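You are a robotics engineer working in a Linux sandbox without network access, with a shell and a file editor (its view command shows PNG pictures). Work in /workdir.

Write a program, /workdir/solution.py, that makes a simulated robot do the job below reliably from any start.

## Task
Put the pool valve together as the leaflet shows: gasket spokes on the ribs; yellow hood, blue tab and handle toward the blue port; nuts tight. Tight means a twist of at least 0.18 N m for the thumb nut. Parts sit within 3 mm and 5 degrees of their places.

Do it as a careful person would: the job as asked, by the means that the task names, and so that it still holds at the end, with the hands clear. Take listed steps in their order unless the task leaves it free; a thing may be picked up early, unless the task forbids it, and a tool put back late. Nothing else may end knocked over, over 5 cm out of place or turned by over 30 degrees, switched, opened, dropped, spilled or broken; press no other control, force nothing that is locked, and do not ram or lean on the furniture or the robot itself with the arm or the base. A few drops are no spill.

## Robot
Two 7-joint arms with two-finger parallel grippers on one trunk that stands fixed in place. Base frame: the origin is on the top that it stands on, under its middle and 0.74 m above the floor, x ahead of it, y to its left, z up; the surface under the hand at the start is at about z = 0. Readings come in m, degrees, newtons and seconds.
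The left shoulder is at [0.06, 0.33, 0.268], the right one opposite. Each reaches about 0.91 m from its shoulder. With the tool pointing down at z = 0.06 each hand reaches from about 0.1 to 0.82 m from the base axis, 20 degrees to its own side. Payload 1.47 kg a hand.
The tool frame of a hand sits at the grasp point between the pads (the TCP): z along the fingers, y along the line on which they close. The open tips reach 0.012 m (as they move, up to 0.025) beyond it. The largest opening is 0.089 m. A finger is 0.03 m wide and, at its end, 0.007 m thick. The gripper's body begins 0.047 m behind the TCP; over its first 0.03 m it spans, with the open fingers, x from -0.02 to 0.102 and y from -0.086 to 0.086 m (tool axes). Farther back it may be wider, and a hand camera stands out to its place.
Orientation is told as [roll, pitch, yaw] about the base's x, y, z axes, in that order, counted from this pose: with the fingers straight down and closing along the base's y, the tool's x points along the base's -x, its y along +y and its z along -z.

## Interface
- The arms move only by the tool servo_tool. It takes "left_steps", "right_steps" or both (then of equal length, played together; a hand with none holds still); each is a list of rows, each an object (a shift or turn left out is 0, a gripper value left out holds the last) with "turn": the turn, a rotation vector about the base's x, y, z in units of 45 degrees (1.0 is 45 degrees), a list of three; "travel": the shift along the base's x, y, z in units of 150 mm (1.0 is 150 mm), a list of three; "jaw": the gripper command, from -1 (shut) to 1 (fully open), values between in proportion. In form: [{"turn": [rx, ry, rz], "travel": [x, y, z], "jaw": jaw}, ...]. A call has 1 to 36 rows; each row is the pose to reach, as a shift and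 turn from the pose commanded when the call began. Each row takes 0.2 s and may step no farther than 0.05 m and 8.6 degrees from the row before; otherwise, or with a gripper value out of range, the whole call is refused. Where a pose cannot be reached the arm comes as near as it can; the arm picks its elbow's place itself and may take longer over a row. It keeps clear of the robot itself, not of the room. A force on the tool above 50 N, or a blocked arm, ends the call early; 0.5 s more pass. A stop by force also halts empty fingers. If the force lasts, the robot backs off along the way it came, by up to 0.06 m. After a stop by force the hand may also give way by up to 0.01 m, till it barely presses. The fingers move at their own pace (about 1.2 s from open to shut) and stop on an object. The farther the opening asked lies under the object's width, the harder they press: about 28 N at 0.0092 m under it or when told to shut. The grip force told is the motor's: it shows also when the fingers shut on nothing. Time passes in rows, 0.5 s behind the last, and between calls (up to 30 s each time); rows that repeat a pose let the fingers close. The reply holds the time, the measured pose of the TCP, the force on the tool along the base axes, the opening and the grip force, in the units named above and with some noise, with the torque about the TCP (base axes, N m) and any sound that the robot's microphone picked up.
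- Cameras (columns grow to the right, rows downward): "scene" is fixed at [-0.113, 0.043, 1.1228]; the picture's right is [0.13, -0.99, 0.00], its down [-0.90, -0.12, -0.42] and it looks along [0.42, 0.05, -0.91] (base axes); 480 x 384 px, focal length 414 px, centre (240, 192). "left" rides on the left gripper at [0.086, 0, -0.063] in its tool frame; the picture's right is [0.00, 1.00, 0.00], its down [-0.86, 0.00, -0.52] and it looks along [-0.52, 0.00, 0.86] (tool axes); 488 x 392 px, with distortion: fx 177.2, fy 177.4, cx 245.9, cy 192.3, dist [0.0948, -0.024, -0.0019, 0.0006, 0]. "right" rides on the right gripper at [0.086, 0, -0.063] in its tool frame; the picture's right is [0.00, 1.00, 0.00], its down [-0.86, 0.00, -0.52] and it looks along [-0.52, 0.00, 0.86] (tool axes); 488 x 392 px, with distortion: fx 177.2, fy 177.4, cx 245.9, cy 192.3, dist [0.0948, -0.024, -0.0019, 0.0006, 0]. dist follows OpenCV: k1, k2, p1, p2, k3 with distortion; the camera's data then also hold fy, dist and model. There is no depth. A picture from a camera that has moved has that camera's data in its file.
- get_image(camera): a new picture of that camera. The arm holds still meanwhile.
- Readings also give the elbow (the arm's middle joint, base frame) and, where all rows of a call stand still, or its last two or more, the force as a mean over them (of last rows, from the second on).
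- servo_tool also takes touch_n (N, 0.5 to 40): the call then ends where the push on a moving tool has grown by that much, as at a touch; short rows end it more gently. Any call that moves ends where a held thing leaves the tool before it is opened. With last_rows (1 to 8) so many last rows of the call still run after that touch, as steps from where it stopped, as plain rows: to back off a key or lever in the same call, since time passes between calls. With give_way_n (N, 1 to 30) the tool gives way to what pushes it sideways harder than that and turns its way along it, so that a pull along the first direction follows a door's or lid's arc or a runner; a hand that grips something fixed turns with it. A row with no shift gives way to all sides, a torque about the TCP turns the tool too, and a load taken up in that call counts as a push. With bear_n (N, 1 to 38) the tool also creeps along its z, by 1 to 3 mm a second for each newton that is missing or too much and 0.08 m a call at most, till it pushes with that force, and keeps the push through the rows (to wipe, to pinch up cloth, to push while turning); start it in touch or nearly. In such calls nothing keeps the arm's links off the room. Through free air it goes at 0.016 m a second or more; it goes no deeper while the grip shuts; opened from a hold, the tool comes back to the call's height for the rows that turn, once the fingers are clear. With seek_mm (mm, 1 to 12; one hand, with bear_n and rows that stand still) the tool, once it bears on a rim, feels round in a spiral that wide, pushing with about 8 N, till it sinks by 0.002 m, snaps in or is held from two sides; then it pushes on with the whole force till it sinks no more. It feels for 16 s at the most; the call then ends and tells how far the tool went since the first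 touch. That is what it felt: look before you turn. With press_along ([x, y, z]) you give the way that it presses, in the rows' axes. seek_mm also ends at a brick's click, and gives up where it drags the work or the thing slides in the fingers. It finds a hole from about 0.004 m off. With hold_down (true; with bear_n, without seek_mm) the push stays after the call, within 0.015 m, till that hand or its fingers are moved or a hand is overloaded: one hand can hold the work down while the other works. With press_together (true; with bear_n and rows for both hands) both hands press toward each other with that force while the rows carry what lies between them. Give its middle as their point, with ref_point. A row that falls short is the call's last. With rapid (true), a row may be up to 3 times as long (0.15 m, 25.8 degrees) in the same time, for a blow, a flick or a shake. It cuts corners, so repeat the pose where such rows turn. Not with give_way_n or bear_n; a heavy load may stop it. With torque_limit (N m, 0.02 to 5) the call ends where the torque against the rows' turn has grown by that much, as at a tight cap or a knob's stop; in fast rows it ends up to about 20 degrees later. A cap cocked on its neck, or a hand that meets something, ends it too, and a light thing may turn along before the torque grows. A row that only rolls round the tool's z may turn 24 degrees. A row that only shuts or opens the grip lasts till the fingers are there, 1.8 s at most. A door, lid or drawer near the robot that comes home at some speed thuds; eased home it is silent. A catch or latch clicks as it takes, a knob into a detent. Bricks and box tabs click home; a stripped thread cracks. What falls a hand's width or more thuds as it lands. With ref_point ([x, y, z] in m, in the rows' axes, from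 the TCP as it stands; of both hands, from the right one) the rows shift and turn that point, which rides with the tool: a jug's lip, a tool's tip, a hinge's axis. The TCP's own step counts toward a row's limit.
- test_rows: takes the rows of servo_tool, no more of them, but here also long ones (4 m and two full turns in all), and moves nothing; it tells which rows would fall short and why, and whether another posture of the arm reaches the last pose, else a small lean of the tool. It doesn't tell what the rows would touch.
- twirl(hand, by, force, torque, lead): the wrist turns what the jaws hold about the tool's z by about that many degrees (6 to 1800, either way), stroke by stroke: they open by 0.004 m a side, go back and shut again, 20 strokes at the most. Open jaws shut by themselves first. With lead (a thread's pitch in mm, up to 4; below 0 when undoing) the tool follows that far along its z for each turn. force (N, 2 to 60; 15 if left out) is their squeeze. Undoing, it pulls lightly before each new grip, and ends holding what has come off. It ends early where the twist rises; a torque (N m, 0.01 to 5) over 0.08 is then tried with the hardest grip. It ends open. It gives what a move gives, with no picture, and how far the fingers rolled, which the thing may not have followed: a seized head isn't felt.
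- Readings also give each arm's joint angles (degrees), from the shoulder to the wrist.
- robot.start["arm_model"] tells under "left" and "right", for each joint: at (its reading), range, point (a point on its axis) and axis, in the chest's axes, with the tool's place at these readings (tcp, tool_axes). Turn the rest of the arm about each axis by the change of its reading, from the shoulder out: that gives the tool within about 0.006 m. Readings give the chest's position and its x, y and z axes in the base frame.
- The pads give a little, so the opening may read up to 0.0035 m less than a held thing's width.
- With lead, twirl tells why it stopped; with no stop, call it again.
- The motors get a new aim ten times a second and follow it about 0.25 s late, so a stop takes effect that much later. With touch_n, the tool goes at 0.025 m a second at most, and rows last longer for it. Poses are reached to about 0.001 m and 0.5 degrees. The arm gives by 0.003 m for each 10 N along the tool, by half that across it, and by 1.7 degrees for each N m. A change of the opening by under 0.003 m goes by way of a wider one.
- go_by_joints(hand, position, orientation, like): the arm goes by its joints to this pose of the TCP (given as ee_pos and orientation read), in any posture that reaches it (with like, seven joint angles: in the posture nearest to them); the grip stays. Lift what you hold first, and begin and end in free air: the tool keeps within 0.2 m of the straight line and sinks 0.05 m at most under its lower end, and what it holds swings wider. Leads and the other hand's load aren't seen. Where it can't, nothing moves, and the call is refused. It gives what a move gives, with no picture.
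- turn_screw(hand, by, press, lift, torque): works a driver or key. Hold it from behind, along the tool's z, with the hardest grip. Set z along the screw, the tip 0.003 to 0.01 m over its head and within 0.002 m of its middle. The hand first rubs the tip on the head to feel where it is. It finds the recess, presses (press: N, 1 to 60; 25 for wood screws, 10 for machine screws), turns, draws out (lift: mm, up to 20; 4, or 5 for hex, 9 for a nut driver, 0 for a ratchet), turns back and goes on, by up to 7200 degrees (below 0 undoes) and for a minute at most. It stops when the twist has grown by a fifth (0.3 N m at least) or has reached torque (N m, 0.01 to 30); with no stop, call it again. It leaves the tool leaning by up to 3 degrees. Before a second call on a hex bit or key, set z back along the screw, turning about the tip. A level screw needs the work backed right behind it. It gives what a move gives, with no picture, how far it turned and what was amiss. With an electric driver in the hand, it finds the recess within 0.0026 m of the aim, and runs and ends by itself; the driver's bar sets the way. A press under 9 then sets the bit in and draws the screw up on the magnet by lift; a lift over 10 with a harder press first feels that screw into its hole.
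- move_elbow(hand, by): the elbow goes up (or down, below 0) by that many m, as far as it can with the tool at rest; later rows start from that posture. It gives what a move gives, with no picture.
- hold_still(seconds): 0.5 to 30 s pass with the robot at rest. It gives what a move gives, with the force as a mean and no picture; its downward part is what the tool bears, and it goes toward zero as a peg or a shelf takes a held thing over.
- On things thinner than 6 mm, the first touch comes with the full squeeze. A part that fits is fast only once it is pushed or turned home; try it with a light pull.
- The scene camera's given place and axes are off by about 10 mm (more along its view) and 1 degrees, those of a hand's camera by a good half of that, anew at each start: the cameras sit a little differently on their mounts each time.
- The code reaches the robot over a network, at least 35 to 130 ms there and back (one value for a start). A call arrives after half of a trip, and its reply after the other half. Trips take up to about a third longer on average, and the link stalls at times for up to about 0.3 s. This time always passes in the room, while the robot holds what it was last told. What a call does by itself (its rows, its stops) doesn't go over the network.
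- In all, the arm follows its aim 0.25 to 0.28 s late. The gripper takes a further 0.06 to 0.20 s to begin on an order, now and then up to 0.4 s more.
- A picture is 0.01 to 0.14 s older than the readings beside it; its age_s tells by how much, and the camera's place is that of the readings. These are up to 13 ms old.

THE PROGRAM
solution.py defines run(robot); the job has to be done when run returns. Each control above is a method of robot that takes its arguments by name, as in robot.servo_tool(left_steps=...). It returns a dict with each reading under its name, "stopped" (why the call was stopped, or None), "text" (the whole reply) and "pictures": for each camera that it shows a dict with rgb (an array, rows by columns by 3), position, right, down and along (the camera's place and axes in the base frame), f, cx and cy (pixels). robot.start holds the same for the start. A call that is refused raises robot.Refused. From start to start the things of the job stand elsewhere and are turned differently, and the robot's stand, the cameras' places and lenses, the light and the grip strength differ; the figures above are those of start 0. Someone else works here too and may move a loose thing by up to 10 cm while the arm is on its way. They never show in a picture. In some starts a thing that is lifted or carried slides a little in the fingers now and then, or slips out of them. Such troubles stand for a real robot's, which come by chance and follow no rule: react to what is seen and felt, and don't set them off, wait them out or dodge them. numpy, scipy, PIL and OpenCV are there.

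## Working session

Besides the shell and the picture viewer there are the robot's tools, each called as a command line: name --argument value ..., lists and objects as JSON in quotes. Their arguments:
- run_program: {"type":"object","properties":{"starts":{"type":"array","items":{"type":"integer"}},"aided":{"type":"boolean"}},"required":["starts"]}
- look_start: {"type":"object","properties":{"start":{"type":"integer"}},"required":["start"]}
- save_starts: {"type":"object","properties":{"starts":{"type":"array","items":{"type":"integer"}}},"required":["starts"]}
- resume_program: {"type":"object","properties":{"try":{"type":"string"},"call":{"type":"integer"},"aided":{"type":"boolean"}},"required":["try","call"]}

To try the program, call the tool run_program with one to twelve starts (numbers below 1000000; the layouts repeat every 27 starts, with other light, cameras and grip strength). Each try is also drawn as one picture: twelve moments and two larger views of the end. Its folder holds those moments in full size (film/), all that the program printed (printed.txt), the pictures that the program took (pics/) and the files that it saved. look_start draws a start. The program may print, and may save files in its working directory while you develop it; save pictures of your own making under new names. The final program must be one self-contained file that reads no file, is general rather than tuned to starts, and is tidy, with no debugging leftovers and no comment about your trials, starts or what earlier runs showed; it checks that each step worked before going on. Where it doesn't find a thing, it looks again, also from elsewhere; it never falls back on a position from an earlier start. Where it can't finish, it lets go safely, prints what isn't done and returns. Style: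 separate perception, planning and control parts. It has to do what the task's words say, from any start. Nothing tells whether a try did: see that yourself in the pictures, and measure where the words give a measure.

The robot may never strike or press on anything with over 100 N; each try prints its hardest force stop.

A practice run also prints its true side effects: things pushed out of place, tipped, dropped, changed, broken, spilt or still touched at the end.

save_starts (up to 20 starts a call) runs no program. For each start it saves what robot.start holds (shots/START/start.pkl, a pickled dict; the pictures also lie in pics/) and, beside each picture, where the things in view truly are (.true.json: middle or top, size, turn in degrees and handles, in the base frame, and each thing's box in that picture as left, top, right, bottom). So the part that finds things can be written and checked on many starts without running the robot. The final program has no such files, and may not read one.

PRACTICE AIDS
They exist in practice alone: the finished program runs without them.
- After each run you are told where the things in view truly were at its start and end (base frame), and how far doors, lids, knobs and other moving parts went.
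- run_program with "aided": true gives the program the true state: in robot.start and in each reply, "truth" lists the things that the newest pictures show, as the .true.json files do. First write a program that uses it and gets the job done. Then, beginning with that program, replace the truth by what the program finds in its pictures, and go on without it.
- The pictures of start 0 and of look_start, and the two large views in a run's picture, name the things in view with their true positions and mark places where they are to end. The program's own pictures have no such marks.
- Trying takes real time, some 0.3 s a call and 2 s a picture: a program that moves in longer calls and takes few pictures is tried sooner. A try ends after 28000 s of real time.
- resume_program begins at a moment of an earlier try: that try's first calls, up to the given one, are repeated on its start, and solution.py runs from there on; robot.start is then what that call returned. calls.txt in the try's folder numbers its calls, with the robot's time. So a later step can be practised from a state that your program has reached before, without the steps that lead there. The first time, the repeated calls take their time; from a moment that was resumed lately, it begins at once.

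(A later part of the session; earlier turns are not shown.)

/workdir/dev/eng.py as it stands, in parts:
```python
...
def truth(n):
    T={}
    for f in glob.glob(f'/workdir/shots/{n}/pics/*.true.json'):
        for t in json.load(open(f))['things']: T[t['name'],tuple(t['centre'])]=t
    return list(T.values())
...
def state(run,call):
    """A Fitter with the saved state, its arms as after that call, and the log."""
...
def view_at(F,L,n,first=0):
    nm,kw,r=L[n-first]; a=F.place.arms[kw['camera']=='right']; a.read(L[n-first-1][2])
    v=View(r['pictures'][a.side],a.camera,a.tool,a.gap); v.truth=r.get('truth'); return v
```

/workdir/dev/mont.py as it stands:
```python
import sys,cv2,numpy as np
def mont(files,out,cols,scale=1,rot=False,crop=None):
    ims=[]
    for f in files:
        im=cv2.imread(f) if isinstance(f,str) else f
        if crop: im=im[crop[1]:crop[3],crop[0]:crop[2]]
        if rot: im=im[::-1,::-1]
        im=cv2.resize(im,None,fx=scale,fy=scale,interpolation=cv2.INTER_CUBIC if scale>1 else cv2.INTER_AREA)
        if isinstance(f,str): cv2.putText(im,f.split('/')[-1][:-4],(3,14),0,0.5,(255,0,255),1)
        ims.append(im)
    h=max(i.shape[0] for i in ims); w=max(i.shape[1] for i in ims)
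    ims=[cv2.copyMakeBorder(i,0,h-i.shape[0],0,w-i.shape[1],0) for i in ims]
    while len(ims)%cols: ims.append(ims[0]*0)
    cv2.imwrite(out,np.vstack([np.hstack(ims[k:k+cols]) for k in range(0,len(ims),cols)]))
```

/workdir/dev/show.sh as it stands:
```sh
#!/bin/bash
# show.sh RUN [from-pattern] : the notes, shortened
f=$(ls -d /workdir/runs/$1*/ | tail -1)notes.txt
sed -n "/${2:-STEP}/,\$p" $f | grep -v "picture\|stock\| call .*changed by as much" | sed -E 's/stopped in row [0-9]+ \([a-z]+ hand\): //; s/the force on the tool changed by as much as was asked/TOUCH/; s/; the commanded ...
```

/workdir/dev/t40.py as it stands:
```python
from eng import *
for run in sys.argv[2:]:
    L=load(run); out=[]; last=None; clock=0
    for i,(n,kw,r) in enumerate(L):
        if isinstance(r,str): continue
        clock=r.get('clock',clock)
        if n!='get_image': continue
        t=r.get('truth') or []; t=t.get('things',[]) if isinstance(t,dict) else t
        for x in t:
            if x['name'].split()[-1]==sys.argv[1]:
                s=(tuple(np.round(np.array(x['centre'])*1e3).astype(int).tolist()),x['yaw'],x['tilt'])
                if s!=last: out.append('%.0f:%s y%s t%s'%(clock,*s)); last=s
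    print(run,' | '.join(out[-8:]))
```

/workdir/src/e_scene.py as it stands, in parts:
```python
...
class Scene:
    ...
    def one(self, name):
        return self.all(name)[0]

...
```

```bash
cd /workdir && cat src/c_view.py; W=200 dev/show.sh 028_start70 "STEP 4" "travel\|settled" | head -150
```

```text
# ======================================================================================
# Perception: pictures, and fitting shapes to them
# ======================================================================================

WORK_AREA = np.array([(0.0, -0.84), (0.74, 0.84)])
QUICK, THOROUGH = (2.5, 1.5, 0.8), (5, 3.5, 2.5, 2, 1.5, 1, 0.8)


def table_grid(box, step, height=0.0):
    xs, ys = (np.arange(low, high, step) for low, high in box.T)
    return np.stack(np.broadcast_arrays(xs[:, None], ys, height), -1)


def sample(image, pixels):
    """Bilinear samples of an image at an array of pixels."""
    flat, width = pixels.reshape(-1, 2), 1024
    padded = np.zeros(((len(flat) // width + 1) * width, 2), np.float32)
    padded[:len(flat)] = flat
    values = cv2.remap(image, padded.reshape(-1, width, 2), None, cv2.INTER_LINEAR, borderMode=cv2.BORDER_REPLICATE)
    return values.reshape(-1, *image.shape[2:])[:len(flat)].reshape(*pixels.shape[:-1], *image.shape[2:])


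def ramp(values, low, high):
    return np.clip((values - low) / (high - low), 0, 1)


class Camera:
    """A hand camera: its true place on the tool, and the tint in which it shows the table."""

    def __init__(self):
        self.mount, self.table_tint = CAMERA, None

    def learn_tint(self, views):
        tints = []
        for view in views:
            points = table_grid(WORK_AREA, 0.02).reshape(-1, 3)
            tints.append(sample(view.tints(), view.project(points[view.sees(points)])))
        tints = np.vstack(tints)
        warm = tints[:, 1] < np.percentile(tints[:, 1], 25) + 0.1
        self.table_tint = np.median(tints[warm], axis=0)

    def find_mount(self, views):
        """Places the camera to a few mm by the dark outline of the open fingers."""
        shape, eye = fingers(round(views[0].gap, 3)), CAMERA.p
        points, tangents = shape.outline(eye)
        out = unit(np.cross(tangents, points - eye))
        ahead, behind = (np.isfinite(shape.cast(eye, points + s * MM * out - eye)[0]) for s in (1, -1))
        rim = (ahead != behind) & (points[:, 2] > -0.02)
        points, out = points[rim], np.where(ahead[rim, None], -out[rim], out[rim])
        light = np.log(np.max([view.image.mean(2) for view in views], axis=0) + 10)
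        best = np.zeros(3)
        for spans, steps, width in (((16, 16, 42), (2, 2, 3), 2.0), ((3, 3, 5), (0.5, 0.5, 1), 0.8)):
            axes = [np.arange(-span, span + 0.01, step) * MM for span, step in zip(spans, steps)]
            shifts = best + np.stack(np.meshgrid(*axes), -1).reshape(-1, 3)
            smooth = cv2.GaussianBlur(light, (0, 0), width)
            outside, inside = (sample(smooth, views[0].project(
                CAMERA.inv(points + s * width * MM * out) - shifts[:, None], Pose())) for s in (1, -1))
            best = shifts[(np.clip(outside - inside, -0.5, 0.5).mean(1) - 0.3 * inside.std(1)).argmax()]
        self.mount = CAMERA @ Pose(best)


class View:
    """One picture of a hand camera, with the pose and opening of that hand."""

    def __init__(self, picture, camera, tool, gap):
        self.image = np.asarray(picture["rgb"], np.float32)
        self.focal = np.array([picture["f"], picture.get("fy", picture["f"])])
        self.centre = np.array([picture["cx"], picture["cy"]]) - 0.5
        self.lens = picture.get("dist", [0.0] * 5)
        self.size = np.array(self.image.shape[1::-1])
        self.camera, self.tool, self.gap, self.masks = camera, tool, gap, {}

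    @property
    def eye(self):
        return self.tool @ self.camera.mount

    def project(self, points, eye=None):
        """Pixels of base-frame points; those out of the lens's field land far outside."""
        eye = eye or self.eye
        local = (points - eye.p) @ eye.R
        depth = np.maximum(local[..., 2], 1e-4)
        x, y = local[..., 0] / depth, local[..., 1] / depth
        r2 = np.minimum(x * x + y * y, 3.5)
        k1, k2, p1, p2, k3 = self.lens
        radial = 1 + r2 * (k1 + r2 * (k2 + r2 * k3))
        bent = np.stack([x * radial + 2 * p1 * x * y + p2 * (r2 + 2 * x * x),
                         y * radial + 2 * p2 * x * y + p1 * (r2 + 2 * y * y)], -1)
        return np.where((r2 < 3.5)[..., None], bent * self.focal + self.centre, -1e3)

    def sees(self, points, screens=(), wary=False):
        """Which points lie in the picture and behind neither the own gripper nor a (shape, pose) screen.

        A wary look takes the screens to be a little larger than they are.
        """
        pixels, eye = self.project(points), self.eye.p
        seen = ((pixels > 2) & (pixels < self.size - 3)).all(-1)
        rays = points - eye
        gripper = fingers(round(self.gap, 3)), self.tool, (1.7 if wary else 0.7) * MM
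        grown = [(shape, pose, 2 * MM + 0.04 * shape.radius if wary else -0.2 * MM) for shape, pose in screens]
        for shape, pose, margin in [gripper] + grown:
            centre = pose(shape.middle) - eye
            along = np.clip(rays @ centre / (rays * rays).sum(1), 0, 1)
            near = seen & (np.linalg.norm(along[:, None] * rays - centre, axis=1) < shape.radius + margin)
            if near.any():
                seen[near] = shape.cast(pose.inv(eye), rays[near] @ pose.R, -margin)[0] > 0.995
        return seen

    def tints(self):
        """Per pixel the logarithms of red over green, of blue over red, and of green."""
        red, green, blue = cv2.split(np.log(cv2.GaussianBlur(self.image, (0, 0), 0.5) + 4))
        return cv2.merge([red - green, blue - red, green])

    def likeness(self, colour):
        """Per pixel, from 0 to 1, how much it looks like that colour next to the table's."""
        if colour not in self.masks:
            redness, coolness, light = cv2.split(self.tints() - self.camera.table_tint)
            hue = cv2.GaussianBlur(redness + 0.2 * coolness, (0, 0), 1.0)
            red, blue = ramp(redness, 0.35, 0.55), ramp(coolness, 0.85, 1.15)
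            neutral, gold = ramp(coolness, 0.22, 0.42) * (1 - blue), ramp(coolness, -0.12, -0.3) * (1 - red)
            glare = ramp(light - cv2.blur(light, (61, 61)), 0.22, 0.35) * ramp(light, 0.1, 0.25) * ramp(coolness, 0.4, 0.25)
            self.masks[colour] = {
                "red": red, "blue": blue, "grey": neutral, "steel": neutral, "brass": np.maximum(gold, glare), "yellow": gold,
                "chrome": np.maximum(neutral, cv2.dilate(neutral, np.ones((3, 3))) * ramp(coolness, 0.02, 0.2)),
                "shiny": neutral * ramp(light, -0.85, -0.5), "white": neutral * ramp(light, -0.6, -0.15),
                "black": ramp(coolness, 0.12, 0.32) * (1 - blue) * ramp(light, -0.1, -0.5),
                "beige": ramp(coolness + 2 * hue, 0.1, 0.2) * ramp(coolness, 0.46, 0.36),
                "wood": ramp(hue, 0.015, 0.035) * ramp(coolness, 0.03, 0.08) * ramp(coolness, 0.36, 0.28),
                "table": ramp(np.abs(coolness), 0.24, 0.16) * ramp(hue, 0.08, 0.05)}[colour].astype(np.float32)
        return self.masks[colour]


class Trace:
    """The edges of a shape that one view should show, and the contrast found across them."""

    STEP = 0.5

    def __init__(self, shape, pose, view, screens, reach):
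        self.view, eye = view, pose.inv(view.eye.p)
        points, tangents = shape.outline(eye)
        keep = np.flatnonzero(view.sees(pose(points), screens))
        keep = keep[shape.cast(eye, points[keep] - eye, 0.15 * MM)[0] > 0.99]
        pixels = view.project(pose(points[keep]))
        along = view.project(pose(points[keep] + MM * tangents[keep])) - pixels
        distinct = np.linalg.norm(along, axis=1) > 0.1
        self.points, self.pixels, along = points[keep[distinct]], pixels[distinct], unit(along[distinct])
        self.normals = along @ [[0, 1], [-1, 0]]
        steps = np.arange(-reach - 1, reach + 1.01, self.STEP)
        across = self.pixels[:, None] + steps[:, None] * self.normals[:, None]
        profile = sum(sample(view.image, across + s * along[:, None]) for s in (-1, 0, 1)) / 3
        change = np.linalg.norm(profile[:, 2:] - profile[:, :-2], axis=2)
        self.contrast = change / np.sqrt(profile.sum((1, 2))[:, None] / (3 * len(steps)) + 30)
        self.offsets = steps[1:-1]

    def errors(self, pose, eye=None):
        """How far the shape's edges at this pose lie from where the trace was laid."""
        return ((self.view.project(pose(self.points), eye) - self.pixels) * self.normals).sum(1)

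    def match(self, expected, spread):
        """Per point how far the strongest near edge lies from the expected place, and its weight."""
        left, middle, right = self.contrast[:, :-2], self.contrast[:, 1:-1], self.contrast[:, 2:]
        apart = (self.offsets[1:-1] - expected[:, None]) / spread
        merit = np.where((middle >= left) & (middle > right), np.sqrt(middle) * np.exp(-0.5 * apart ** 2), 0)
        rows, best = np.arange(len(merit)), merit.argmax(1)
        a, b, c = left[rows, best], middle[rows, best], right[rows, best]
        found = self.offsets[1:-1][best] + self.STEP * np.clip(0.5 * (c - a) / (2 * b - a - c + 1e-9), -1, 1)
        miss = found - expected
        return miss, (merit[rows, best] > 0) * b ** 2 / (b ** 2 + 0.64) / (1 + (2 * miss / spread) ** 2)


def slopes(function, step=1e-5):
    """A function's value at six zeros, and its derivatives there."""
    value = function(np.zeros(6))
    return value, np.stack([(function(step * e) - value) / step for e in np.eye(6)], 1)


def stiffness(slack, axes=np.eye(3)):
    """How firmly a guess is held that may be off by `slack` (three mm, three degrees) in these axes."""
    turn = np.kron(np.eye(2), axes)
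    return turn @ np.diag(1 / (np.multiply(slack, [MM] * 3 + [np.radians(1)] * 3)) ** 2) @ turn.T


def fit(shape, guess, views, firmness, screens=(), spreads=QUICK, cameras=()):
    """The pose near `guess` at which the shape's edges match the views, and the share of edges found.

    The mounts of the given cameras are corrected along with it.
    """
    pose, mounts, support = guess, [camera.mount for camera in cameras], 0.0
    for spread in spreads:
        traces = [Trace(shape, pose, view, screens, np.ceil(2.5 * spread)) for view in views]
        for _ in range(2):
            normal = block_diag(firmness, *[stiffness((2, 2, 3, 1, 1, 1), CAMERA.R)] * len(cameras))
            pairs = [(pose, guess)] + [(camera.mount, mount) for camera, mount in zip(cameras, mounts)]
            pull = normal @ np.hstack([np.r_[b.p - a.p, np.radians(turn_between(a.R, b.R))] for a, b in pairs])
            weights = []
            for trace in traces:
                view = trace.view
                expected, by_pose = slopes(lambda s: trace.errors(pose.nudged(s)))
                jacobian = np.hstack([by_pose] + [
                    slopes(lambda s: trace.errors(pose, view.tool @ camera.mount.nudged(s)))[1]
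                    if camera is view.camera else 0 * by_pose for camera in cameras])
                miss, weight = trace.match(expected, spread)
                weights.append(weight)
                weighted = jacobian.T * weight / (0.3 * spread) ** 2 / np.sqrt(1 + len(miss) / 10)
                normal, pull = normal + weighted @ jacobian, pull + weighted @ miss
            step = np.linalg.solve(normal, pull).reshape(-1, 6)
            pose, support = pose.nudged(step[0]), np.hstack(weights).sum() / (len(np.hstack(weights)) + 10)
            for camera, correction in zip(cameras, step[1:]):
                camera.mount = camera.mount.nudged(correction)
    return pose, support
 278.5 STEP 4 cover after call 164 
 278.5 choose cover (306.7 -95.8 -0.3 y72.0 t0.4) to_seat 0.6154 left (306.6 -95.6 35.1 y172.0 t179.6) | err [-0.8 1. -1.1] true y67 t0
 294.5 track cover 0.977 (307.2 -96.6 -0.9 y66.9 t0.3) 2 | err [0.4 -0. -1.7] true y67 t0
 302.1 at grip [-0.1253 0.1353 -0.8352] 
 304.0 clasp cover 0.0515 0.052 [-0.13 0.28 0.67] 
 314.0 before cover (337.9 99.7 181.8 y-90.5 t0.1) 0.08032 | err [1.8 0.5 0.1] true y-96 t6
 314.0 regard cover (335.5 99.3 180.8 y-90.9 t6.6) 0.3513 [-2.49 -0.04 1.06] [0.74 -6.71 0.42] | err [1.7 0.3 -1. ] true y-96 t6
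 314.0 loose cover (335.5 99.3 180.7 y-92.9 t6.8) 0.3747 [-2.46 -0.04 1.13] [0.62 -6.87 2.42] | err [1.5 0.3 -1.1] true y-96 t6
 314.0 final cover (335.5 99.3 180.8 y-90.9 t6.6) | err [1.7 0.3 -1. ] true y-96 t6
 315.7 insert [-0.06 -0.33 69.87] [-0.0234 0.1856 0.2671] [-0.2 -0.1 -2.5] 
 315.7 insert [-0.06 -0.33 69.87] [-0.0234 0.1856 0.2671] [-0.2 -0.1 -2.5] 
 315.7 insert [-0.06 -0.33 69.87] [-0.0234 0.1856 0.2671] [-0.2 -0.1 -2.5] 
 319.8 insert [1.24 -0.73 19.97] [-0.0234 0.1856 0.2671] [-0.2 0.4 -3.2] TOUCH 
 320.9 before cover (340.8 100.1 105.4 y-90.0 t0.2) 0.3315 | err [0.8 -0. -1.4] true y-95 t0
 320.9 regard cover (340.8 100.1 105.3 y-90.1 t0.5) 0.3789 [0.0057 0.0177 0.117 ] [-0.0449 -0.2967 0.0655] | err [0.9 -0. -1.5] true y-95 t0
 320.9 loose cover (340.8 100.1 105.3 y-90.0 t0.5) 0.3774 [0.0091 0.0145 0.1194] [-0.0488 -0.3 0.0545] | err [0.9 -0. -1.5] true y-95 t0
 320.9 final cover (340.8 100.1 105.3 y-90.1 t0.5) | err [0.9 -0. -1.5] true y-95 t0
 320.9 insert [0.75 0.15 20.26] [-0.118 0.469 0.1958] [-0.21 0.02 -2.75] 
 320.9 insert [0.75 0.15 20.26] [-0.118 0.469 0.1958] [-0.21 0.02 -2.75] 
 320.9 insert [0.75 0.15 20.26] [-0.118 0.469 0.1958] [-0.21 0.02 -2.75] 
 322.8 insert [1.04 -0.09 20.06] [-0.0201 0.4863 0.2071] [-0.1 0.7 -0.7] TOUCH 
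 340.1 insert [1.6 -1.75 18.66] [0.2286 0.2243 -0.2698] [-0.4 0.32 5.25] 
 340.1 insert [1.6 -1.75 18.66] [0.2286 0.2243 -0.2698] [-0.4 0.32 5.25] 
 340.1 insert [1.6 -1.75 18.66] [0.2286 0.2243 -0.2698] [-0.4 0.32 5.25] 
 341.3 insert [1.13 -1.09 18.56] [0.3093 0.34 -0.1586] [-0.1 1.3 -1.2] TOUCH 
 346.9 insert [0.39 -2.37 18.56] [0.3255 0.2426 0.2417] [-0.9 0.3 3.3] 
 346.9 insert [0.39 -2.37 18.56] [0.3255 0.2426 0.2417] [-0.9 0.3 3.3] 
 346.9 insert [0.39 -2.37 18.56] [0.3255 0.2426 0.2417] [-0.9 0.3 3.3] 
 348.4 insert [0.49 -1.87 18.56] [0.3257 0.2423 0.1417] [-0.8 1.4 -2.5] TOUCH 
 365.6 insert [0.09 -4.1 17.76] [0.3278 0.2394 -0.8583] [-0.49 0.64 5.38] 
 365.6 insert [0.09 -4.1 17.76] [0.3278 0.2394 -0.8583] [-0.49 0.64 5.38] 
 365.6 insert [0.09 -4.1 17.76] [0.3278 0.2394 -0.8583] [-0.49 0.64 5.38] 
 366.9 insert [0.48 -3.62 17.66] [0.424 0.2587 -0.0469] [-0.3 1.9 -1.1] TOUCH 
 366.9 SETBACK the cover did not go in 
 372.7 before cover (341.1 100.8 181.3 y-90.3 t0.1) 0.09518 | err [2.1 -0.3 -3.5] true y-95 t0
 372.7 regard cover (340.5 100.6 183.4 y-90.2 t0.4) 0.3625 [-0.7 0.15 -2.12] [-0.283 -0.2172 -0.0206] | err [1.5 -0.4 -1.3] true y-95 t0
 372.7 loose cover (340.4 100.6 183.4 y-91.1 t0.5) 0.3566 [-0.7 0.14 -2.14] [-0.3022 -0.2394 0.8133] | err [1.4 -0.4 -1.3] true y-95 t0
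 372.7 final cover (340.5 100.6 183.4 y-90.2 t0.4) | err [1.5 -0.4 -1.3] true y-95 t0
 375.3 insert [-0.01 -0.25 71.29] [0.2913 -0.0507 -0.0165] [0.3 -0.3 -3.6] 
 375.3 insert [-0.01 -0.25 71.29] [0.2913 -0.0507 -0.0165] [0.3 -0.3 -3.6] 
 375.3 insert [-0.01 -0.25 71.29] [0.2913 -0.0507 -0.0165] [0.3 -0.3 -3.6] 
 379.2 insert [1.04 -0.66 20.29] [0.2742 0.0479 -0.0167] [0.5 -0.2 -2.3] TOUCH 
 380.4 before cover (340.6 100.6 105.4 y-90.3 t0.4) 0.3244 | err [1.6 -0.6 -1.4] true y-95 t0
 380.4 regard cover (340.6 100.7 105.3 y-90.5 t0.3) 0.3431 [0.0076 -0.0068 0.0555] [-0.0985 -0.2105 0.2104] | err [1.6 -0.6 -1.4] true y-95 t0
 380.4 loose cover (340.6 100.7 105.3 y-90.6 t0.3) 0.3399 [0.0065 -0.0087 0.0599] [-0.0993 -0.22 0.3526] | err [1.6 -0.6 -1.5] true y-95 t0
 380.4 final cover (340.6 100.7 105.3 y-90.5 t0.3) | err [1.6 -0.6 -1.4] true y-95 t0
 380.4 insert [0.59 0.71 20.34] [0.2566 0.1546 -0.2172] [-0.02 -0.15 -2.65] 
 380.4 insert [0.59 0.71 20.34] [0.2566 0.1546 -0.2172] [-0.02 -0.15 -2.65] 
 380.4 insert [0.59 0.71 20.34] [0.2566 0.1546 -0.2172] [-0.02 -0.15 -2.65] 
 382.4 insert [0.54 -0.33 19.93] [0.0094 0.4159 -0.2419] [0. 0.3 -2.4] TOUCH 
 399.6 insert [1.49 -1.43 19.74] [0.4866 -0.0036 0.9082] [-0.46 0.22 5.41] 
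 399.6 insert [1.49 -1.43 19.74] [0.4866 -0.0036 0.9082] [-0.46 0.22 5.41] 
 399.6 insert [1.49 -1.43 19.74] [0.4866 -0.0036 0.9082] [-0.46 0.22 5.41] 
 401.2 insert [1.29 -0.85 19.84] [0.4865 -0.0078 -0.0918] [0. 0.6 -1.4] TOUCH 
 406.9 insert [0.69 -1.14 19.64] [0.4866 -0.0066 0.2082] [-0.3 1. 2.4] 
 406.9 insert [0.69 -1.14 19.64] [0.4866 -0.0066 0.2082] [-0.3 1. 2.4] 
 406.9 insert [0.69 -1.14 19.64] [0.4866 -0.0066 0.2082] [-0.3 1. 2.4] 
 408.2 insert [0.39 -0.85 19.64] [0.4865 -0.0074 0.0082] [-0.3 -0.3 -2.7] TOUCH 
 425.4 insert [1.42 2.12 19.74] [0.57 0.11 1.22] [-0.5 0.04 5.43] 
 425.4 insert [1.42 2.12 19.74] [0.57 0.11 1.22] [-0.5 0.04 5.43] 
 425.4 insert [1.42 2.12 19.74] [0.57 0.11 1.22] [-0.5 0.04 5.43] 
 426.7 insert [1.62 2.11 19.74] [0.5661 0.1123 0.8202] [0.5 0.7 -1.8] TOUCH 
 426.7 SETBACK the cover did not go in 
 436.7 before cover (507.0 633.7 55.7 y-59.9 t0.2) 0.2206 | err [1.1 0.7 -2. ] true y-65 t1
 436.7 regard cover (507.0 633.5 56.0 y-60.1 t0.7) 0.3757 [-0.1829 0.1327 -0.2132] [-0.461 -0.1757 0.2066] | err [1. 0.7 -1.7] true y-65 t1
 436.7 loose cover (507.0 633.5 55.9 y-61.7 t0.7) 0.3827 [-0.1428 0.1451 -0.191 ] [-0.45 -0.21 1.82] | err [0.8 0.6 -1.7] true y-65 t1
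 436.7 final cover (507.0 633.5 56.0 y-60.1 t0.7) | err [1. 0.7 -1.7] true y-65 t1
 456.2 INSPECT spring 0.7283 (340.4 100.4 81.2 y-54.3 t0.7) [3.71 0.42] 2 | err [-0.5 0.5 -2.8] true y55 t0
 456.2 choose cover (507.5 639.1 0.5 y-60.0 t0.5) to_seat 0.6469 left (507.5 638.8 35.9 y-0.0 t179.5) | err [0.6 -0.2 -0.4] true y-65 t0
 467.1 track cover 0.9646 (507.2 638.9 -0.8 y-64.8 t0.2) 2 | err [-0.3 -0.5 -1.6] true y-65 t0
 474.3 at grip [0.105 0.2006 -0.4037] 
 476.2 clasp cover 0.0519 0.052 [-0.13 0.1 0.45] 
 484.1 before cover (340.0 101.3 180.8 y-90.0 t0.2) 0.3883 | err [0. -0.8 -1. ] true y-90 t0
 484.1 regard cover (339.9 101.2 180.5 y-89.7 t0.4) 0.4511 [0.0205 0.1901 0.2511] [-0.0631 -0.1578 -0.2673] | err [0. -1. -1.2] true y-90 t0
 484.1 loose cover (339.9 101.2 180.6 y-89.8 t0.4) 0.4535 [0.0194 0.1995 0.2394] [-0.0557 -0.1472 -0.1923] | err [0. -1. -1.2] true y-90 t0
 484.1 final cover (339.9 101.2 180.5 y-89.7 t0.4) | err [0. -1. -1.2] true y-90 t0
 486.0 insert [-0.07 -0.06 70.45] [-0.0524 -0.2564 0.0338] [0.2 -0.4 -3. ] 
 486.0 insert [-0.07 -0.06 70.45] [-0.0524 -0.2564 0.0338] [0.2 -0.4 -3. ] 
 486.0 insert [-0.07 -0.06 70.45] [-0.0524 -0.2564 0.0338] [0.2 -0.4 -3. ] 
 490.8 insert [-0.77 -0.06 8.35] [-0.0522 -0.2564 0.1338] [0.6 -0.9 -2.5] TOUCH 
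 491.9 before cover (339.3 99.9 93.3 y-90.2 t0.3) 0.4108 | err [0.1 -0.2 -1.4] true y-90 t1
 491.9 regard cover (339.5 99.8 93.2 y-90.4 t0.1) 0.4053 [0.2585 -0.0205 0.1778] [-0.0543 -0.3813 0.1335] | err [0.5 -0.4 -1.6] true y-90 t1
 491.9 loose cover (339.5 99.8 93.2 y-90.4 t0.1) 0.4074 [0.2622 -0.0173 0.1813] [-0.0513 -0.3884 0.1486] | err [0.5 -0.4 -1.6] true y-90 t1
 491.9 final cover (339.5 99.8 93.2 y-90.4 t0.1) | err [0.5 -0.4 -1.6] true y-90 t1
 491.9 insert [-0.54 -0.17 8.17] [0.0928 0.1 -0.1006] [0.3 -0.04 -2.92] 
 491.9 insert [-0.54 -0.17 8.17] [0.0928 0.1 -0.1006] [0.3 -0.04 -2.92] 
 491.9 insert [-0.54 -0.17 8.17] [0.0928 0.1 -0.1006] [0.3 -0.04 -2.92] 
 498.3 insert [0.16 0.23 -1.13] [0.0928 0.1 -0.2006] [2. -0.8 -0.9] 
 503.5 INSPECT cover 0.983 (339.4 100.7 83.7 y-90.5 t0.6) [1.59 0.63] 1 | err [-0.5 -0.6 -2.1] true y-90 t0
 503.5 STEP 5 nut after call 251 
 503.5 choose nut (643.4 -157.2 0.4 y-0.0 t0.7) to_seat 1.629 right (645.5 -162.9 33.0 y-70.0 t165.7) | err [-0.6 -1.1 -0.1] true y166 t0
 516.2 track nut 0.652 (644.2 -156.0 -0.1 y-1.3 t0.3) 2 | err [0.1 -0. -0.6] true y166 t0
 522.7 at grip [1.45 -0.26 -0.22] 
 524.2 clasp nut 0.0256 0.0252 [0.32 -0.13 0.3 ] 
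 532.7 before nut (393.2 45.4 137.9 y119.6 t0.2) 0.4286 | err [0.2 0.4 -0.6] true y-74 t0
 532.7 regard nut (393.6 45.7 138.0 y119.6 t0.6) 0.5966 [0.4596 0.0858 -0.0553] [-0.0272 -0.6205 -0.0005] | err [0.6 0.8 -0.5] true y-74 t0
 532.7 loose nut (393.9 46.1 138.2 y119.6 t0.5) 0.5892 [0.9953 0.0916 -0.314 ] [-0.0566 -0.4857 0.0033] | err [1. 1.2 -0.3] true y-74 t0
 532.7 final nut (393.2 45.3 137.6 y119.6 t0.6) | err [0.3 0.4 -0.9] true y-74 t0
 535.3 insert [-0.32 0.3 13.54] [-0.0027 -0.3073 0.3575] [-0.4 0.4 -1. ] 
 535.3 insert [-0.32 0.3 13.54] [-0.0027 -0.3073 0.3575] [-0.4 0.4 -1. ] 
 535.3 insert [-0.32 0.3 13.54] [-0.0027 -0.3073 0.3575] [-0.4 0.4 -1. ] 
 540.3 insert [0.6761 0.1989 -0.6619] [-0.0027 -0.3073 0.3575] [-0.1 -0.5 0.6] TOUCH 
 542.5 strokes right 3.709 (392.8 46.7 123.0 y-156.0 t180.0) 312 
 553.3 trimmed (392.8 46.7 123.4 y-156.0 t180.0) 312 
 560.1 stroke (392.8 46.3 122.0 y-108.1 t179.9) 312.1 0.0256 [-0.2 1.6 -0.5] [62. 14. -14. 118. 4. 48. 154.] 
 568.0 stroke (393.0 46.8 123.9 y-108.4 t180.0) 312.4 0.0261 [-1.9 -0.1 2.8] [64. 14. -16. 118. 5. 48. 153.] 
 576.2 stroke (393.0 46.5 122.7 y-108.3 t179.9) 312.3 0.0258 [0.2 2. 0.2] [61. 14. -13. 118. 4. 48. 154.] 
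 584.0 stroke (392.9 46.9 122.2 y-108.1 t179.6) 312.1 0.0262 [0.2 4.7 -1. ] [63. 14. -15. 119. 5. 48. 153.] 
 592.4 stroke (393.2 46.7 123.4 y-108.6 t179.7) 312.6 0.0259 [1.8 3.5 0.1] [62. 14. -14. 118. 5. 48. 154.] 
 601.6 stroke (393.3 47.4 122.5 y-108.1 t179.7) 312.1 0.0241 [1.6 1.7 0.9] [60. 14. -12. 118. 4. 48. 154.] 
 609.7 call 295 servo_tool the torque grew by the amount asked [] 
 609.7 stroke (393.1 47.2 123.9 y-104.8 t179.8) 308.8 0.0239 [-0.2 0. 0. ] [59. 14. -11. 118. 3. 48. 151.] 
 613.1 gripped (392.9 47.0 123.6 y-51.9 t179.8) 0.0251 [0. 0.02 -0.01] [0.28 0.12 0.15] 
 616.8 call 298 servo_tool the torque grew by the amount asked [] 
 616.8 wrench 0.31 (392.7 47.7 123.6 y-73.9 t179.7) 0.0237 [0.08 0.14 -0.19] [-0.9 0.2 1.1] the torque grew by the amount asked 
 622.2 INSPECT nut 1.034 (393.4 45.0 95.1 y-90.3 t0.1) [2.69 0.08] 1 | err [0.4 -2.1 2.6] true y-96 t0
 622.2 STEP 6 nut after call 303 
 622.2 choose nut (219.1 -294.2 1.8 y-0.0 t0.4) to_seat 2.835 right (225.5 -293.3 34.3 y10.1 t165.1) | err [1.1 0.7 1.3] true y-117 t0
 635.3 track nut 0.8088 (218.2 -294.9 0.0 y-4.2 t0.7) 2 | err [0.1 0.1 -0.5] true y-117 t0
 644.2 at grip [-0.8992 0.3363 0.3947] 
 645.6 clasp nut 0.0259 0.0252 [0. -0.29 0.32] 
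 652.5 before nut (286.7 156.3 137.9 y59.6 t0.1) 0.295 | err [-0.3 0.3 -0.6] true y-57 t0
 652.5 regard nut (287.0 156.7 137.8 y59.6 t0.6) 0.5204 [0.454 0.1784 0.1047] [-0.1107 -0.5697 -0.0019] | err [0. 0.7 -0.7] true y-57 t0
 652.5 loose nut (287.2 157.3 138.1 y59.6 t0.4) 0.526 [1.14 0.19 -0.25] [-0.1516 -0.453 0.0099] | err [0.3 1.4 -0.4] true y-57 t0
 652.5 final nut (286.8 156.1 137.5 y59.6 t0.6) | err [-0.2 0.2 -1. ] true y-57 t0
 657.6 insert [0.07 0.47 13.64] [-0.235 0.1131 0.2364] [-0.1 1.2 -0.2] 
 657.6 insert [0.07 0.47 13.64] [-0.235 0.1131 0.2364] [-0.1 1.2 -0.2] 
 657.6 insert [0.07 0.47 13.64] [-0.235 0.1131 0.2364] [-0.1 1.2 -0.2] 
 662.6 insert [0.0209 -0.0478 -0.8701] [-0.1076 0.1693 0.1109] [-0.5 -0.5 -0.4] TOUCH 
 664.9 strokes right 3.709 (287.2 153.2 123.0 y-140.0 t180.0) 312 
 669.9 trimmed (287.2 153.2 123.4 y-140.0 t180.0) 312 
 677.2 stroke (287.0 152.7 121.4 y-92.5 t179.8) 312.5 0.0256 [0.4 1.7 -2.3] [61. 19. 4. 111. -2. 50. 159.] 
 686.5 stroke (287.0 152.9 122.8 y-91.9 t179.8) 311.9 0.0255 [0.1 1. 0.2] [61. 19. 4. 111. -2. 51. 158.] 
 695.3 stroke (287.0 153.6 123.2 y-91.8 t179.9) 311.8 0.026 [-1.8 2.2 -0.1] [61. 19. 4. 111. -2. 50. 158.] 
 703.2 stroke (286.9 152.6 123.6 y-92.4 t179.6) 312.4 0.0259 [-0.2 -2.2 2.6] [61. 19. 4. 111. -2. 51. 159.] 
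 711.2 stroke (287.1 153.7 122.0 y-92.2 t179.9) 312.2 0.0256 [-1.5 2.6 0.9] [61. 19. 4. 111. -2. 50. 158.] 
 719.1 stroke (287.3 153.6 122.5 y-92.6 t179.8) 312.6 0.0243 [-1.8 2.2 -0.1] [61. 19. 4. 111. -2. 50. 158.] 
 727.0 call 349 servo_tool the torque grew by the amount asked [] 
 727.0 stroke (287.2 153.6 122.7 y-86.4 t179.8) 306.4 0.024 [-0.4 -0.5 -0.6] [60. 19. 5. 111. -2. 50. 153.] 
 730.6 gripped (286.7 153.2 122.9 y-35.7 t179.9) 0.0247 [0. 0.02 -0.03] [-0.49 -0.4 0.24] 
 734.1 call 352 servo_tool the torque grew by the amount asked [] 
 734.1 wrench 0.31 (286.8 153.3 122.8 y-55.3 t179.8) 0.0241 [-0.12 -0.09 -0.11] [-0.5 0.5 0.8] the torque grew by the amount asked 
 739.5 INSPECT nut 0.8574 (288.1 151.5 95.1 y-90.3 t0.2) [2.77 0.13] 1 | err [1. -1.6 2.6] true y-78 t0
 739.5 STEP 7 nut after call 357 
 739.5 choose nut (359.0 -380.0 1.5 y0.0 t1.8) to_seat 0.9846 right (359.3 -380.8 31.0 y-10.0 t178.2) | err [0.1 0.8 1. ] true y111 t0
 749.1 track nut 0.7656 (359.2 -381.4 -0.5 y-8.3 t0.6) 2 | err [0.2 -0.4 -1. ] true y111 t0
 756.6 at grip [-1.2 -2.54 0.07] 
 757.8 clasp nut 0.0248 0.0252 [-0.03 0.07 0.47] 
 764.6 before nut (393.3 154.8 135.6 y59.6 t0.2) 0.4872 | err [0.3 -0.2 -0.9] true y168 t0
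 764.6 regard nut (393.9 155.5 136.4 y59.6 t0.2) 0.5538 [0.9898 0.0491 -0.7685] [-0.036 -0.2872 -0.0007] | err [1. 0.5 -0.1] true y168 t0
```

```bash
cd /workdir && W=170 dev/show.sh 028_start70 "STEP 9" "travel\|settled\|insert\|before\|loose\|regard\|stroke" | head -50; python3 dev/t40.py rotor 028_start70 | tail -30
```

```text
 978.1 STEP 9 handle after call 466 
 987.6 squared (339.4 100.0 155.1 y89.8 t179.7) 0.0173 [0.23 -0.01 -0.02] [0.01 0.02 0.07] 
 996.0 squared (339.6 99.4 154.5 y89.8 t179.9) 0.0171 [-0.39 0.11 0.48] [0.03 0.06 0. ] 
1005.8 squared (339.5 99.5 154.1 y89.5 t179.8) 0.0174 [-0.71 -0.19 0.16] [-0.04 0.04 -0.01] 
1008.5 choose handle (475.2 -19.0 32.6 y-76.8 t0.5) to_seat 0.4045 right (474.2 -15.3 61.6 y103.2 t179.5) | err [-0.2 -1. -1.6] true y-76 t0
1016.9 track handle 0.9566 (475.4 -18.4 33.9 y-76.8 t1.6) 2 | err [-0.1 -0.5 -0.7] true y-76 t0
1025.9 at grip [-1.22 0.18 -0.04] 
1027.4 clasp handle 0.0257 0.0252 [0.22 0.04 0.15] 
1032.5 final handle (341.5 100.5 183.4 y-90.2 t1.9) | err [-0.6 -4.9 48. ] true y-89 t38
1032.5 SETBACK the handle is not held as planned 
1039.9 final handle (613.8 -389.9 69.8 y178.8 t22.1) | err [11.5 2. 46.6] true y-179 t18
1043.5 choose handle (614.5 -390.0 69.4 y178.8 t22.1) to_seat 1.299 right (624.3 -389.7 100.0 y-1.0 t172.9) | err [12.2 1.9 46.2] true y-179 t18
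1051.8 track handle 0.959 (638.3 -390.6 7.8 y-179.5 t21.7) 2 | err [-0.2 0.1 -0.7] true y-179 t22
1051.8 choose handle (638.3 -390.6 7.8 y-179.5 t21.7) to_seat 1.333 right (647.8 -390.8 38.5 y0.4 t173.3) | err [-0.2 0.1 -0.7] true y-179 t22
1060.9 track handle 0.9538 (638.8 -390.6 8.4 y-179.5 t20.7) 4 | err [0.1 0. -0.9] true y-179 t22
1068.9 at grip [-0.4187 0.5533 -0.2802] 
1070.4 clasp handle 0.0256 0.0252 [-0.36 0.05 0.06] 
1078.0 final handle (343.5 103.7 178.8 y-90.5 t0.2) | err [0.1 0.5 -1.2] true y-90 t1
1085.8 final handle (338.4 99.2 150.8 y-90.4 t0.6) | err [0. 1. -1.4] true y-90 t1
1133.1 SETBACK the handle did not go in 
1141.7 final handle (647.1 -359.6 66.6 y179.9 t22.8) | err [-0.1 -0.4 -1.1] true y180 t23
1148.4 choose handle (642.6 -360.0 8.2 y179.8 t22.1) to_seat 1.318 right (652.4 -360.1 38.8 y-0.2 t172.9) | err [-4.8 -0.9 -60. ] true y180 t23
1156.8 track handle 0.9834 (643.0 -360.0 8.0 y179.8 t22.0) 2 | err [-0.4 0.2 -0.3] true y180 t22
1164.1 at grip [0.0382 -0.1507 0.216 ] 
1165.5 clasp handle 0.0255 0.0252 [0.06 -0.14 -0.1 ] 
1173.2 final handle (338.7 99.9 180.9 y-90.7 t1.0) | err [-0.8 0.7 -0.7] true y-91 t1
1181.5 final handle (339.4 100.8 150.0 y-90.2 t0.5) | err [0.3 0.6 -1.2] true y-90 t1
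1218.3 SETBACK the handle did not go in 
1226.2 final handle (644.8 -361.0 63.8 y179.9 t22.3) | err [-0.5 0.2 -0.2] true y-180 t22
1232.4 choose handle (642.7 -360.1 8.0 y179.8 t21.7) to_seat 1.311 right (652.3 -360.1 38.7 y-0.2 t173.3) | err [-2.7 1. -56.5] true y-180 t22
1240.7 track handle 0.9622 (642.6 -359.8 7.6 y179.9 t22.0) 2 | err [0.2 0.4 -0.7] true y-180 t22
1248.0 at grip [-0.5354 0.4903 -0.6698] 
1249.5 clasp handle 0.0256 0.0252 [0.08 -0.11 0.22] 
1257.1 final handle (336.6 101.7 179.6 y-90.3 t1.4) | err [-0.7 0.5 -1.4] true y-90 t1
1264.2 final handle (341.1 99.4 149.8 y-90.4 t0.1) | err [-0.2 0.1 -2. ] true y-90 t1
1305.8 SETBACK the handle did not go in 
1313.6 final handle (644.7 -359.9 63.7 y180.0 t23.2) | err [-0.3 0.2 -0.6] true y-180 t23
1319.8 choose handle (644.1 -361.1 8.1 y180.0 t22.2) to_seat 1.323 right (653.9 -361.2 38.6 y-0.0 t172.8) | err [-1.3 -1. -57. ] true y-180 t23
1327.9 track handle 0.9519 (644.5 -360.6 8.1 y179.9 t22.1) 2 | err [0.1 0.5 -0.2] true y-180 t22
1335.8 at grip [-0.5 -1.4 -0.27] 
1337.3 clasp handle 0.0252 0.0252 [0.16 0.03 -0.01] 
1345.1 final handle (339.5 101.4 183.2 y-90.6 t1.2) | err [0. 0.2 -1.6] true y-90 t0
1351.0 final handle (339.4 99.1 150.4 y-90.2 t0.6) | err [0.2 0.8 -2. ] true y-90 t1
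1398.0 SETBACK the handle did not go in 
1406.6 final handle (641.5 -361.0 66.8 y-179.8 t23.7) | err [-0.5 -0.2 -0.2] true y-180 t23
1412.9 choose handle (644.6 -360.9 7.6 y-179.6 t22.3) to_seat 1.325 right (654.5 -361.0 38.2 y0.3 t172.7) | err [2.3 -0.2 -60.4] true y-180 t23
1421.1 track handle 0.9514 (644.8 -360.4 7.4 y-179.9 t21.6) 2 | err [-0.7 0.6 -1.2] true y-180 t22
1428.2 at grip [-0.2036 0.2897 -0.4784] 
1429.6 clasp handle 0.0255 0.0252 [0.12 -0.18 0.15] 
1435.1 call 679 servo_tool the held thing left the tool [] 
028_start70 373:(340, 99, 97) y-68.0 t0 | 380:(340, 99, 97) y-69.0 t0 | 437:(341, 100, 97) y-39.0 t0 | 492:(340, 100, 97) y-38.0 t0 | 504:(339, 100, 97) y-38.0 t0 | 1013:(340, 100, 97) y-38.0 t0 | 1142:(340, 100, 97) y-39.0 t0 | 1571:(340, 100, 97) y-38.0 t0
```

```bash
cd /workdir && W=190 dev/show.sh 028_start68 "STEP 9" "travel\|settled\|before\|loose\|regard\|stroke" | awk '!(/insert/ && $0==p){print} {p=$0}' | head -70
```

```text
 832.3 STEP 9 handle after call 425 
 839.3 squared (339.8 200.2 155.2 y90.0 t179.7) 0.008 [-0.26 -0.08 -0.14] [0. 0.01 0.07] 
 841.8 choose handle (462.8 128.9 12.3 y61.5 t90.2) to_other_hand 4.593 left (523.3 204.6 27.8 y61.5 t179.0) | err [-0.5 0.5 -1.4] true y62 t90
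 857.6 track handle 0.8849 (462.9 127.9 11.5 y61.8 t89.8) 2 | err [-0.7 -0.4 -1.6] true y62 t90
 866.8 at grip [-0.0932 -0.305 -0.0744] 
 868.2 clasp handle 0.0174 0.0172 [-0.12 0.01 0.26] 
 874.0 final handle (379.0 -119.0 128.1 y25.1 t45.4) | err [-1.2 6.2 -6.4] true y30 t46
 881.1 final handle (379.2 -118.4 128.5 y25.3 t45.0) | err [-1.1 6.9 -5.7] true y30 t46
 888.6 at grip [-0.253 0.7693 -0.991 ] 
 890.0 clasp handle 0.0253 0.0252 [-0.4 -0.24 0.23] 
 905.4 final handle (339.2 199.2 180.3 y-90.4 t2.1) | err [-0.1 -1.2 -8.8] true y-90 t8
 908.6 insert [-0.14 -0.16 30.84] [-0.035 0.0237 -0.1103] [0.1 -0.1 -0.7] 
 913.9 insert [-0.3 0.38 -1.66] [-0.135 0.1237 -0.1064] [-0.4 1. -0.3] TOUCH 
 918.8 INSPECT handle 0.6726 (340.2 206.3 128.6 y-89.8 t4.2) [6.69 4.19] 1 | err [0.5 4.4 -5.3] true y-90 t10
 923.0 INSPECT handle 0.7264 (340.6 201.5 133.3 y-89.8 t8.0) [6.52 8.01] 2 | err [0.9 0.2 -3.9] true y-90 t10
 923.0 SETBACK the handle does not sit right 
 923.0 choose handle (340.6 201.5 133.3 y-89.8 t8.0) to_seat 0.4578 right (339.7 201.6 162.5 y90.2 t172.0) | err [0.9 0.2 -3.9] true y-90 t10
 934.3 track handle 0.9403 (340.6 200.9 138.3 y-90.4 t10.9) 2 | err [0.3 0.2 -1.3] true y-90 t10
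 943.4 at grip [-0.0373 0.2309 0.2247] 
 944.8 clasp handle 0.0256 0.0252 [-0.11 -0.25 0.01] 
 950.0 final handle (340.9 200.2 183.5 y-90.1 t0.3) | err [-0.2 0.9 -1.2] true y-90 t1
 952.5 insert [-0.51 0.01 29.57] [0.2353 0.1491 -0.36 ] [-0.4 0.7 -0.4] 
 955.5 insert [-0.71 -0.04 16.16] [0.3353 0.1484 -0.3599] [0.4 1.3 -1.2] TOUCH 
 956.6 final handle (339.4 199.9 143.5 y-90.6 t0.7) | err [-0.1 0.7 -0.9] true y-90 t1
 956.6 insert [-0.69 0.08 16.5 ] [0.5632 0.3427 -0.3352] [-0.3 2.38 -0.69] 
 962.4 insert [-1.04 0.17 -0.59] [0.3625 0.2442 -0.336 ] [-0.6 2.2 2.8] 
 967.6 INSPECT handle 1.054 (339.2 201.8 128.8 y-91.0 t1.4) [2.81 1.57] 1 | err [-0.6 2.6 0.8] true y-91 t0
 967.6 STEP 10 pin after call 509 
 967.6 choose pin (371.4 -108.1 17.2 y74.2 t90.2) to_seat 7.256 right (348.6 -101.7 39.5 y-15.8 t162.2) | err [-1.1 -0.2 -0.8] true y-103 t90
 975.8 track pin 0.6561 (373.0 -108.3 18.0 y77.3 t90.5) 2 | err [0.6 -0. -0. ] true y-103 t90
 982.5 at grip [-0.1281 -0.2625 -0.0444] 
 983.7 clasp pin 0.0155 0.016 [-0.72 -0.44 4.06] 
 989.5 final pin (295.1 199.2 164.6 y91.0 t93.1) | err [0.9 0.4 -1.8] true y-88 t89
 992.0 insert [-38.09 0.71 0.32] [-0.1464 -0.0899 0.0008] [0.6 -0.7 -0.1] 
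 994.1 insert [-29.5 1.36 0.12] [-0.1464 -0.09 0.1008] [-0.3 0.1 -0.5] TOUCH 
 995.1 insert [-37.65 -0.29 2.57] [-0.1588 -0.1891 0.0007] [0.3 0.4 -0.2] 
 997.6 insert [-29.3 0.76 1.72] [-0.1464 -0.09 0.1008] [-1.5 0.3 -0.7] TOUCH 
 999.8 insert [-37.88 -0.14 -1.98] [-0.1465 -0.0897 -0.0992] [0.7 0.2 -0.1] 
1002.3 insert [-29.32 -0.78 -2.13] [-0.1341 0.0094 0.0009] [-1. -0.9 -1.1] TOUCH 
1003.7 insert [-37.48 0.56 4.22] [-0.1465 -0.0897 -0.0992] [-0.2 0. -0.5] 
1006.3 insert [-29.41 0.97 4.57] [-0.2026 0.2191 0.166 ] [-0.7 0.2 0.4] TOUCH 
1009.2 insert [-37.87 -0.07 -4.05] [0.3298 -0.0501 -0.3224] [0.4 0.3 -0.1] 
1011.7 insert [-29.21 0.33 -3.8 ] [0.3428 0.0491 -0.3226] [0.3 0.8 -1. ] TOUCH 
1015.7 insert [-38.01 -0.08 6.25] [-0.2955 0.2305 0.1308] [-0.7 -0.7 -0.9] 
1018.1 insert [-29.42 1.47 5.95] [-0.2957 0.2303 0.2308] [-0.4 0. 0.2] TOUCH 
1018.1 SETBACK the pin did not go in 
1022.8 final pin (290.7 199.4 163.4 y89.0 t89.2) | err [0.5 1.2 -1.5] true y-90 t84
1025.3 insert [-38.43 0.49 0.02] [0.2486 -0.1436 0.2107] [0.1 0.2 -0.3] 
1027.5 insert [-29.6 0.89 -0.42] [0.2681 -0.045 0.4105] [-0.9 0.5 -1. ] TOUCH 
1028.5 insert [-37.91 -0.19 1.98] [-0.2581 -0.2469 -0.2413] [0.1 0.3 0.2] 
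1031.0 insert [-29.6 1.06 1.25] [-0.1996 0.0464 0.2593] [-0.8 -0.1 -1. ] TOUCH 
1033.6 insert [-38.61 0.38 -2.72] [-0.2739 0.1631 0.1293] [-0.6 -0.5 -1.3] 
1036.1 insert [-29.48 0.86 -2.12] [-0.106 0.0282 0.1895] [-1.2 0.8 0.7] TOUCH 
1037.5 insert [-38.31 -0.29 4.35] [-0.0319 -0.0882 0.0198] [-0.3 -0.1 0. ] 
1040.0 insert [-29.44 0.37 3.59] [-0.0675 0.2245 0.1897] [-1.1 0. -0.5] TOUCH 
1042.2 insert [-38.7 -0.3 -4.16] [0.1348 -0.2238 -0.3194] [0. 0.2 0. ] 
1044.8 insert [-29.09 0.95 -3.6 ] [0.1549 -0.1254 -0.0196] [-1.3 0.1 -0.7] TOUCH 
1048.8 insert [-37.97 0.76 6.07] [0.0614 -0.1069 -0.1499] [0.9 0.2 -1. ] 
1053.3 call 567 servo_tool the held thing left the tool [] 
1053.3 SETBACK the pin slipped out of the fingers 
1071.4 find pin [0.3312 0.1985 0.1439] 0.3351 (276.6 176.9 101.4 y-140.0 t91.8) | err [-22.4 16.9 0.2] true y64 t90
1084.0 track pin 0.479 (275.8 175.1 101.2 y-130.0 t101.6) 2 | err [-24.1 14. -1.4] true y64 t90
1095.9 INSPECT handle 0.9367 (341.4 201.0 125.9 y-91.2 t0.7) [2.04 1.22] 2 | err [-0.6 -0.3 -1.5] true y-91 t0
1095.9 SETBACK there is no way to take the pin as it seems to lie 
1107.1 find pin [0.2699 0.18 0.0996] 0.7317 (287.0 169.6 101.3 y63.3 t90.8) | err [-0. 0.1 0.2] true y64 t90
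1107.1 SETBACK there is no way to take the pin as it seems to lie 
1119.7 find pin [0.294 0.1661 0.1012] 0.5799 (287.5 169.2 101.1 y63.2 t89.4) | err [0.5 -0.3 0.2] true y64 t90
1119.7 SETBACK there is no way to take the pin as it seems to lie 
1131.2 find pin [0.2945 0.1657 0.1012] 0.4754 (287.4 169.5 101.0 y63.2 t89.5) | err [0.4 -0.1 0.1] true y64 t90
1145.7 track pin 0.7572 (287.7 169.5 101.1 y62.9 t88.9) 2 | err [0.6 -0.1 0.3] true y64 t90
```

```bash
cd /workdir && grep -n "picture" runs/028_start68/notes.txt | awk '$2>960 && $2<1100' | head -12; python3 dev/t40.py pin 028_start68 | tail -3; python3 dev/t40.py handle 028_start68 | tail -3;  python3 dev/t40.py rotor 028_start68 | tail -3; cat runs/028_start68/printed.txt | tail -5; ls runs/028_start68
```

```text
470: 967.6   picture 509 right 
475: 971.8   picture 512 right 
477: 975.8   picture 515 right 
483: 989.5   picture 524 right 
028_start68 6:(380, -110, 18) y-103.0 t90 | 990:(302, 199, 166) y-88.0 t89 | 1023:(298, 198, 165) y-90.0 t84 | 1064:(294, 166, 101) y64.0 t90
028_start68 874:(421, -103, 132) y30.0 t46 | 905:(339, 154, 187) y-90.0 t8 | 919:(340, 156, 127) y-90.0 t10 | 950:(341, 153, 181) y-90.0 t1 | 957:(339, 153, 140) y-90.0 t1 | 968:(339, 153, 123) y-91.0 t0 | 1023:(341, 154, 123) y-91.0 t0 | 1064:(341, 155, 123) y-91.0 t0
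028_start68 6:(544, 548, 52) y92.0 t16 | 149:(340, 199, 158) y-90.0 t0 | 161:(340, 199, 97) y-90.0 t0 | 316:(340, 200, 97) y-90.0 t0 | 1023:(341, 200, 97) y-91.0 t0

                                                         ^^^^^^^^^^^^^^^^^^^^^^^^^^^^^^^^^^
SystemError: step too long

END clock 1569 real 2277
calls.txt
film
film.png
log.pkl
notes.txt
pics
printed.txt
solution.py
state_129.pkl
state_156.pkl
state_182.pkl
state_232.pkl
state_310.pkl
state_369.pkl
state_41.pkl
state_425.pkl
state_509.pkl
state_67.pkl
state_91.pkl
```

```bash
cd /workdir && cat > dev/t70.py <<'E'
from eng import *
F,L=state('028_start68',509)
ns=[n for n in range(500,575) if L[n][0]=='get_image']
print(ns)
ims=[]
for n in [509,524,545 if 545 in ns else ns[5]]:
    v=view_at(F,L,n)
    T=v.truth['things'] if isinstance(v.truth,dict) else v.truth
    print(n,[(t['name'],np.round(np.array(t['centre'])*1e3,1).tolist(),t['yaw'],t['tilt']) for t in T if t['name'] in('handle pin','valve handle','valve rotor','valve cover')])
    im=cv2.resize(v.image[::-1,::-1,::-1].astype(np.uint8)[60:300,120:370],None,fx=2.6,fy=2.6,interpolation=cv2.INTER_CUBIC)
    ims.append(im)
cv2.imwrite('dev/o.png',np.hstack(ims))
print(F.scene.one('body').pose.p)
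E
cd dev && OPENBLAS_NUM_THREADS=1 python3 t70.py; mv dev/o.png o.png 2>/dev/null; ls -la o.png
```

```text
[503, 509, 512, 515, 524, 548, 573]
509 [('valve rotor', [340.0, 200.0, 97.0], -90.0, 0), ('valve cover', [340.0, 193.0, 106.0], -90.0, 0), ('valve handle', [339.0, 153.0, 123.0], -91.0, 0), ('handle pin', [380.0, -110.0, 18.0], -103.0, 90)]
524 [('valve rotor', [340.0, 200.0, 97.0], -90.0, 0), ('valve cover', [340.0, 193.0, 106.0], -90.0, 0), ('valve handle', [339.0, 153.0, 123.0], -91.0, 0), ('handle pin', [302.0, 199.0, 166.0], -88.0, 89)]
548 [('valve rotor', [341.0, 200.0, 97.0], -91.0, 0), ('valve cover', [340.0, 193.0, 106.0], -90.0, 0), ('valve handle', [341.0, 154.0, 123.0], -91.0, 0), ('handle pin', [298.0, 198.0, 165.0], -90.0, 84)]
[ 0.34  0.2  -0.  ]ls: cannot access 'o.png': No such file or directory
```

```bash
cd /workdir && sed -i "s#'dev/o.png'#'/workdir/o.png'#" dev/t70.py && cd dev && OPENBLAS_NUM_THREADS=1 python3 t70.py >/dev/null; ls -la ../o.png; ls ../runs/028_start68/film ../runs/028_start68/pics | head -30
```

```text
-rw-r--r-- 1 agent agent 1166506 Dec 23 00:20 ../o.png
../runs/028_start68/film:
00_0s.png
01_55s.png
02_99s.png
03_156s.png
04_255s.png
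05_361s.png
06_560s.png
07_734s.png
08_905s.png
09_1118s.png
10_1307s.png
11_1569s.png

../runs/028_start68/pics:
000_left.json
000_left.png
000_right.json
000_right.png
000_scene.json
000_scene.png
004_right.json
004_right.png
009_left.json
009_left.png
012_left.json
012_left.png
016_left.json
016_left.png
021_right.json
```

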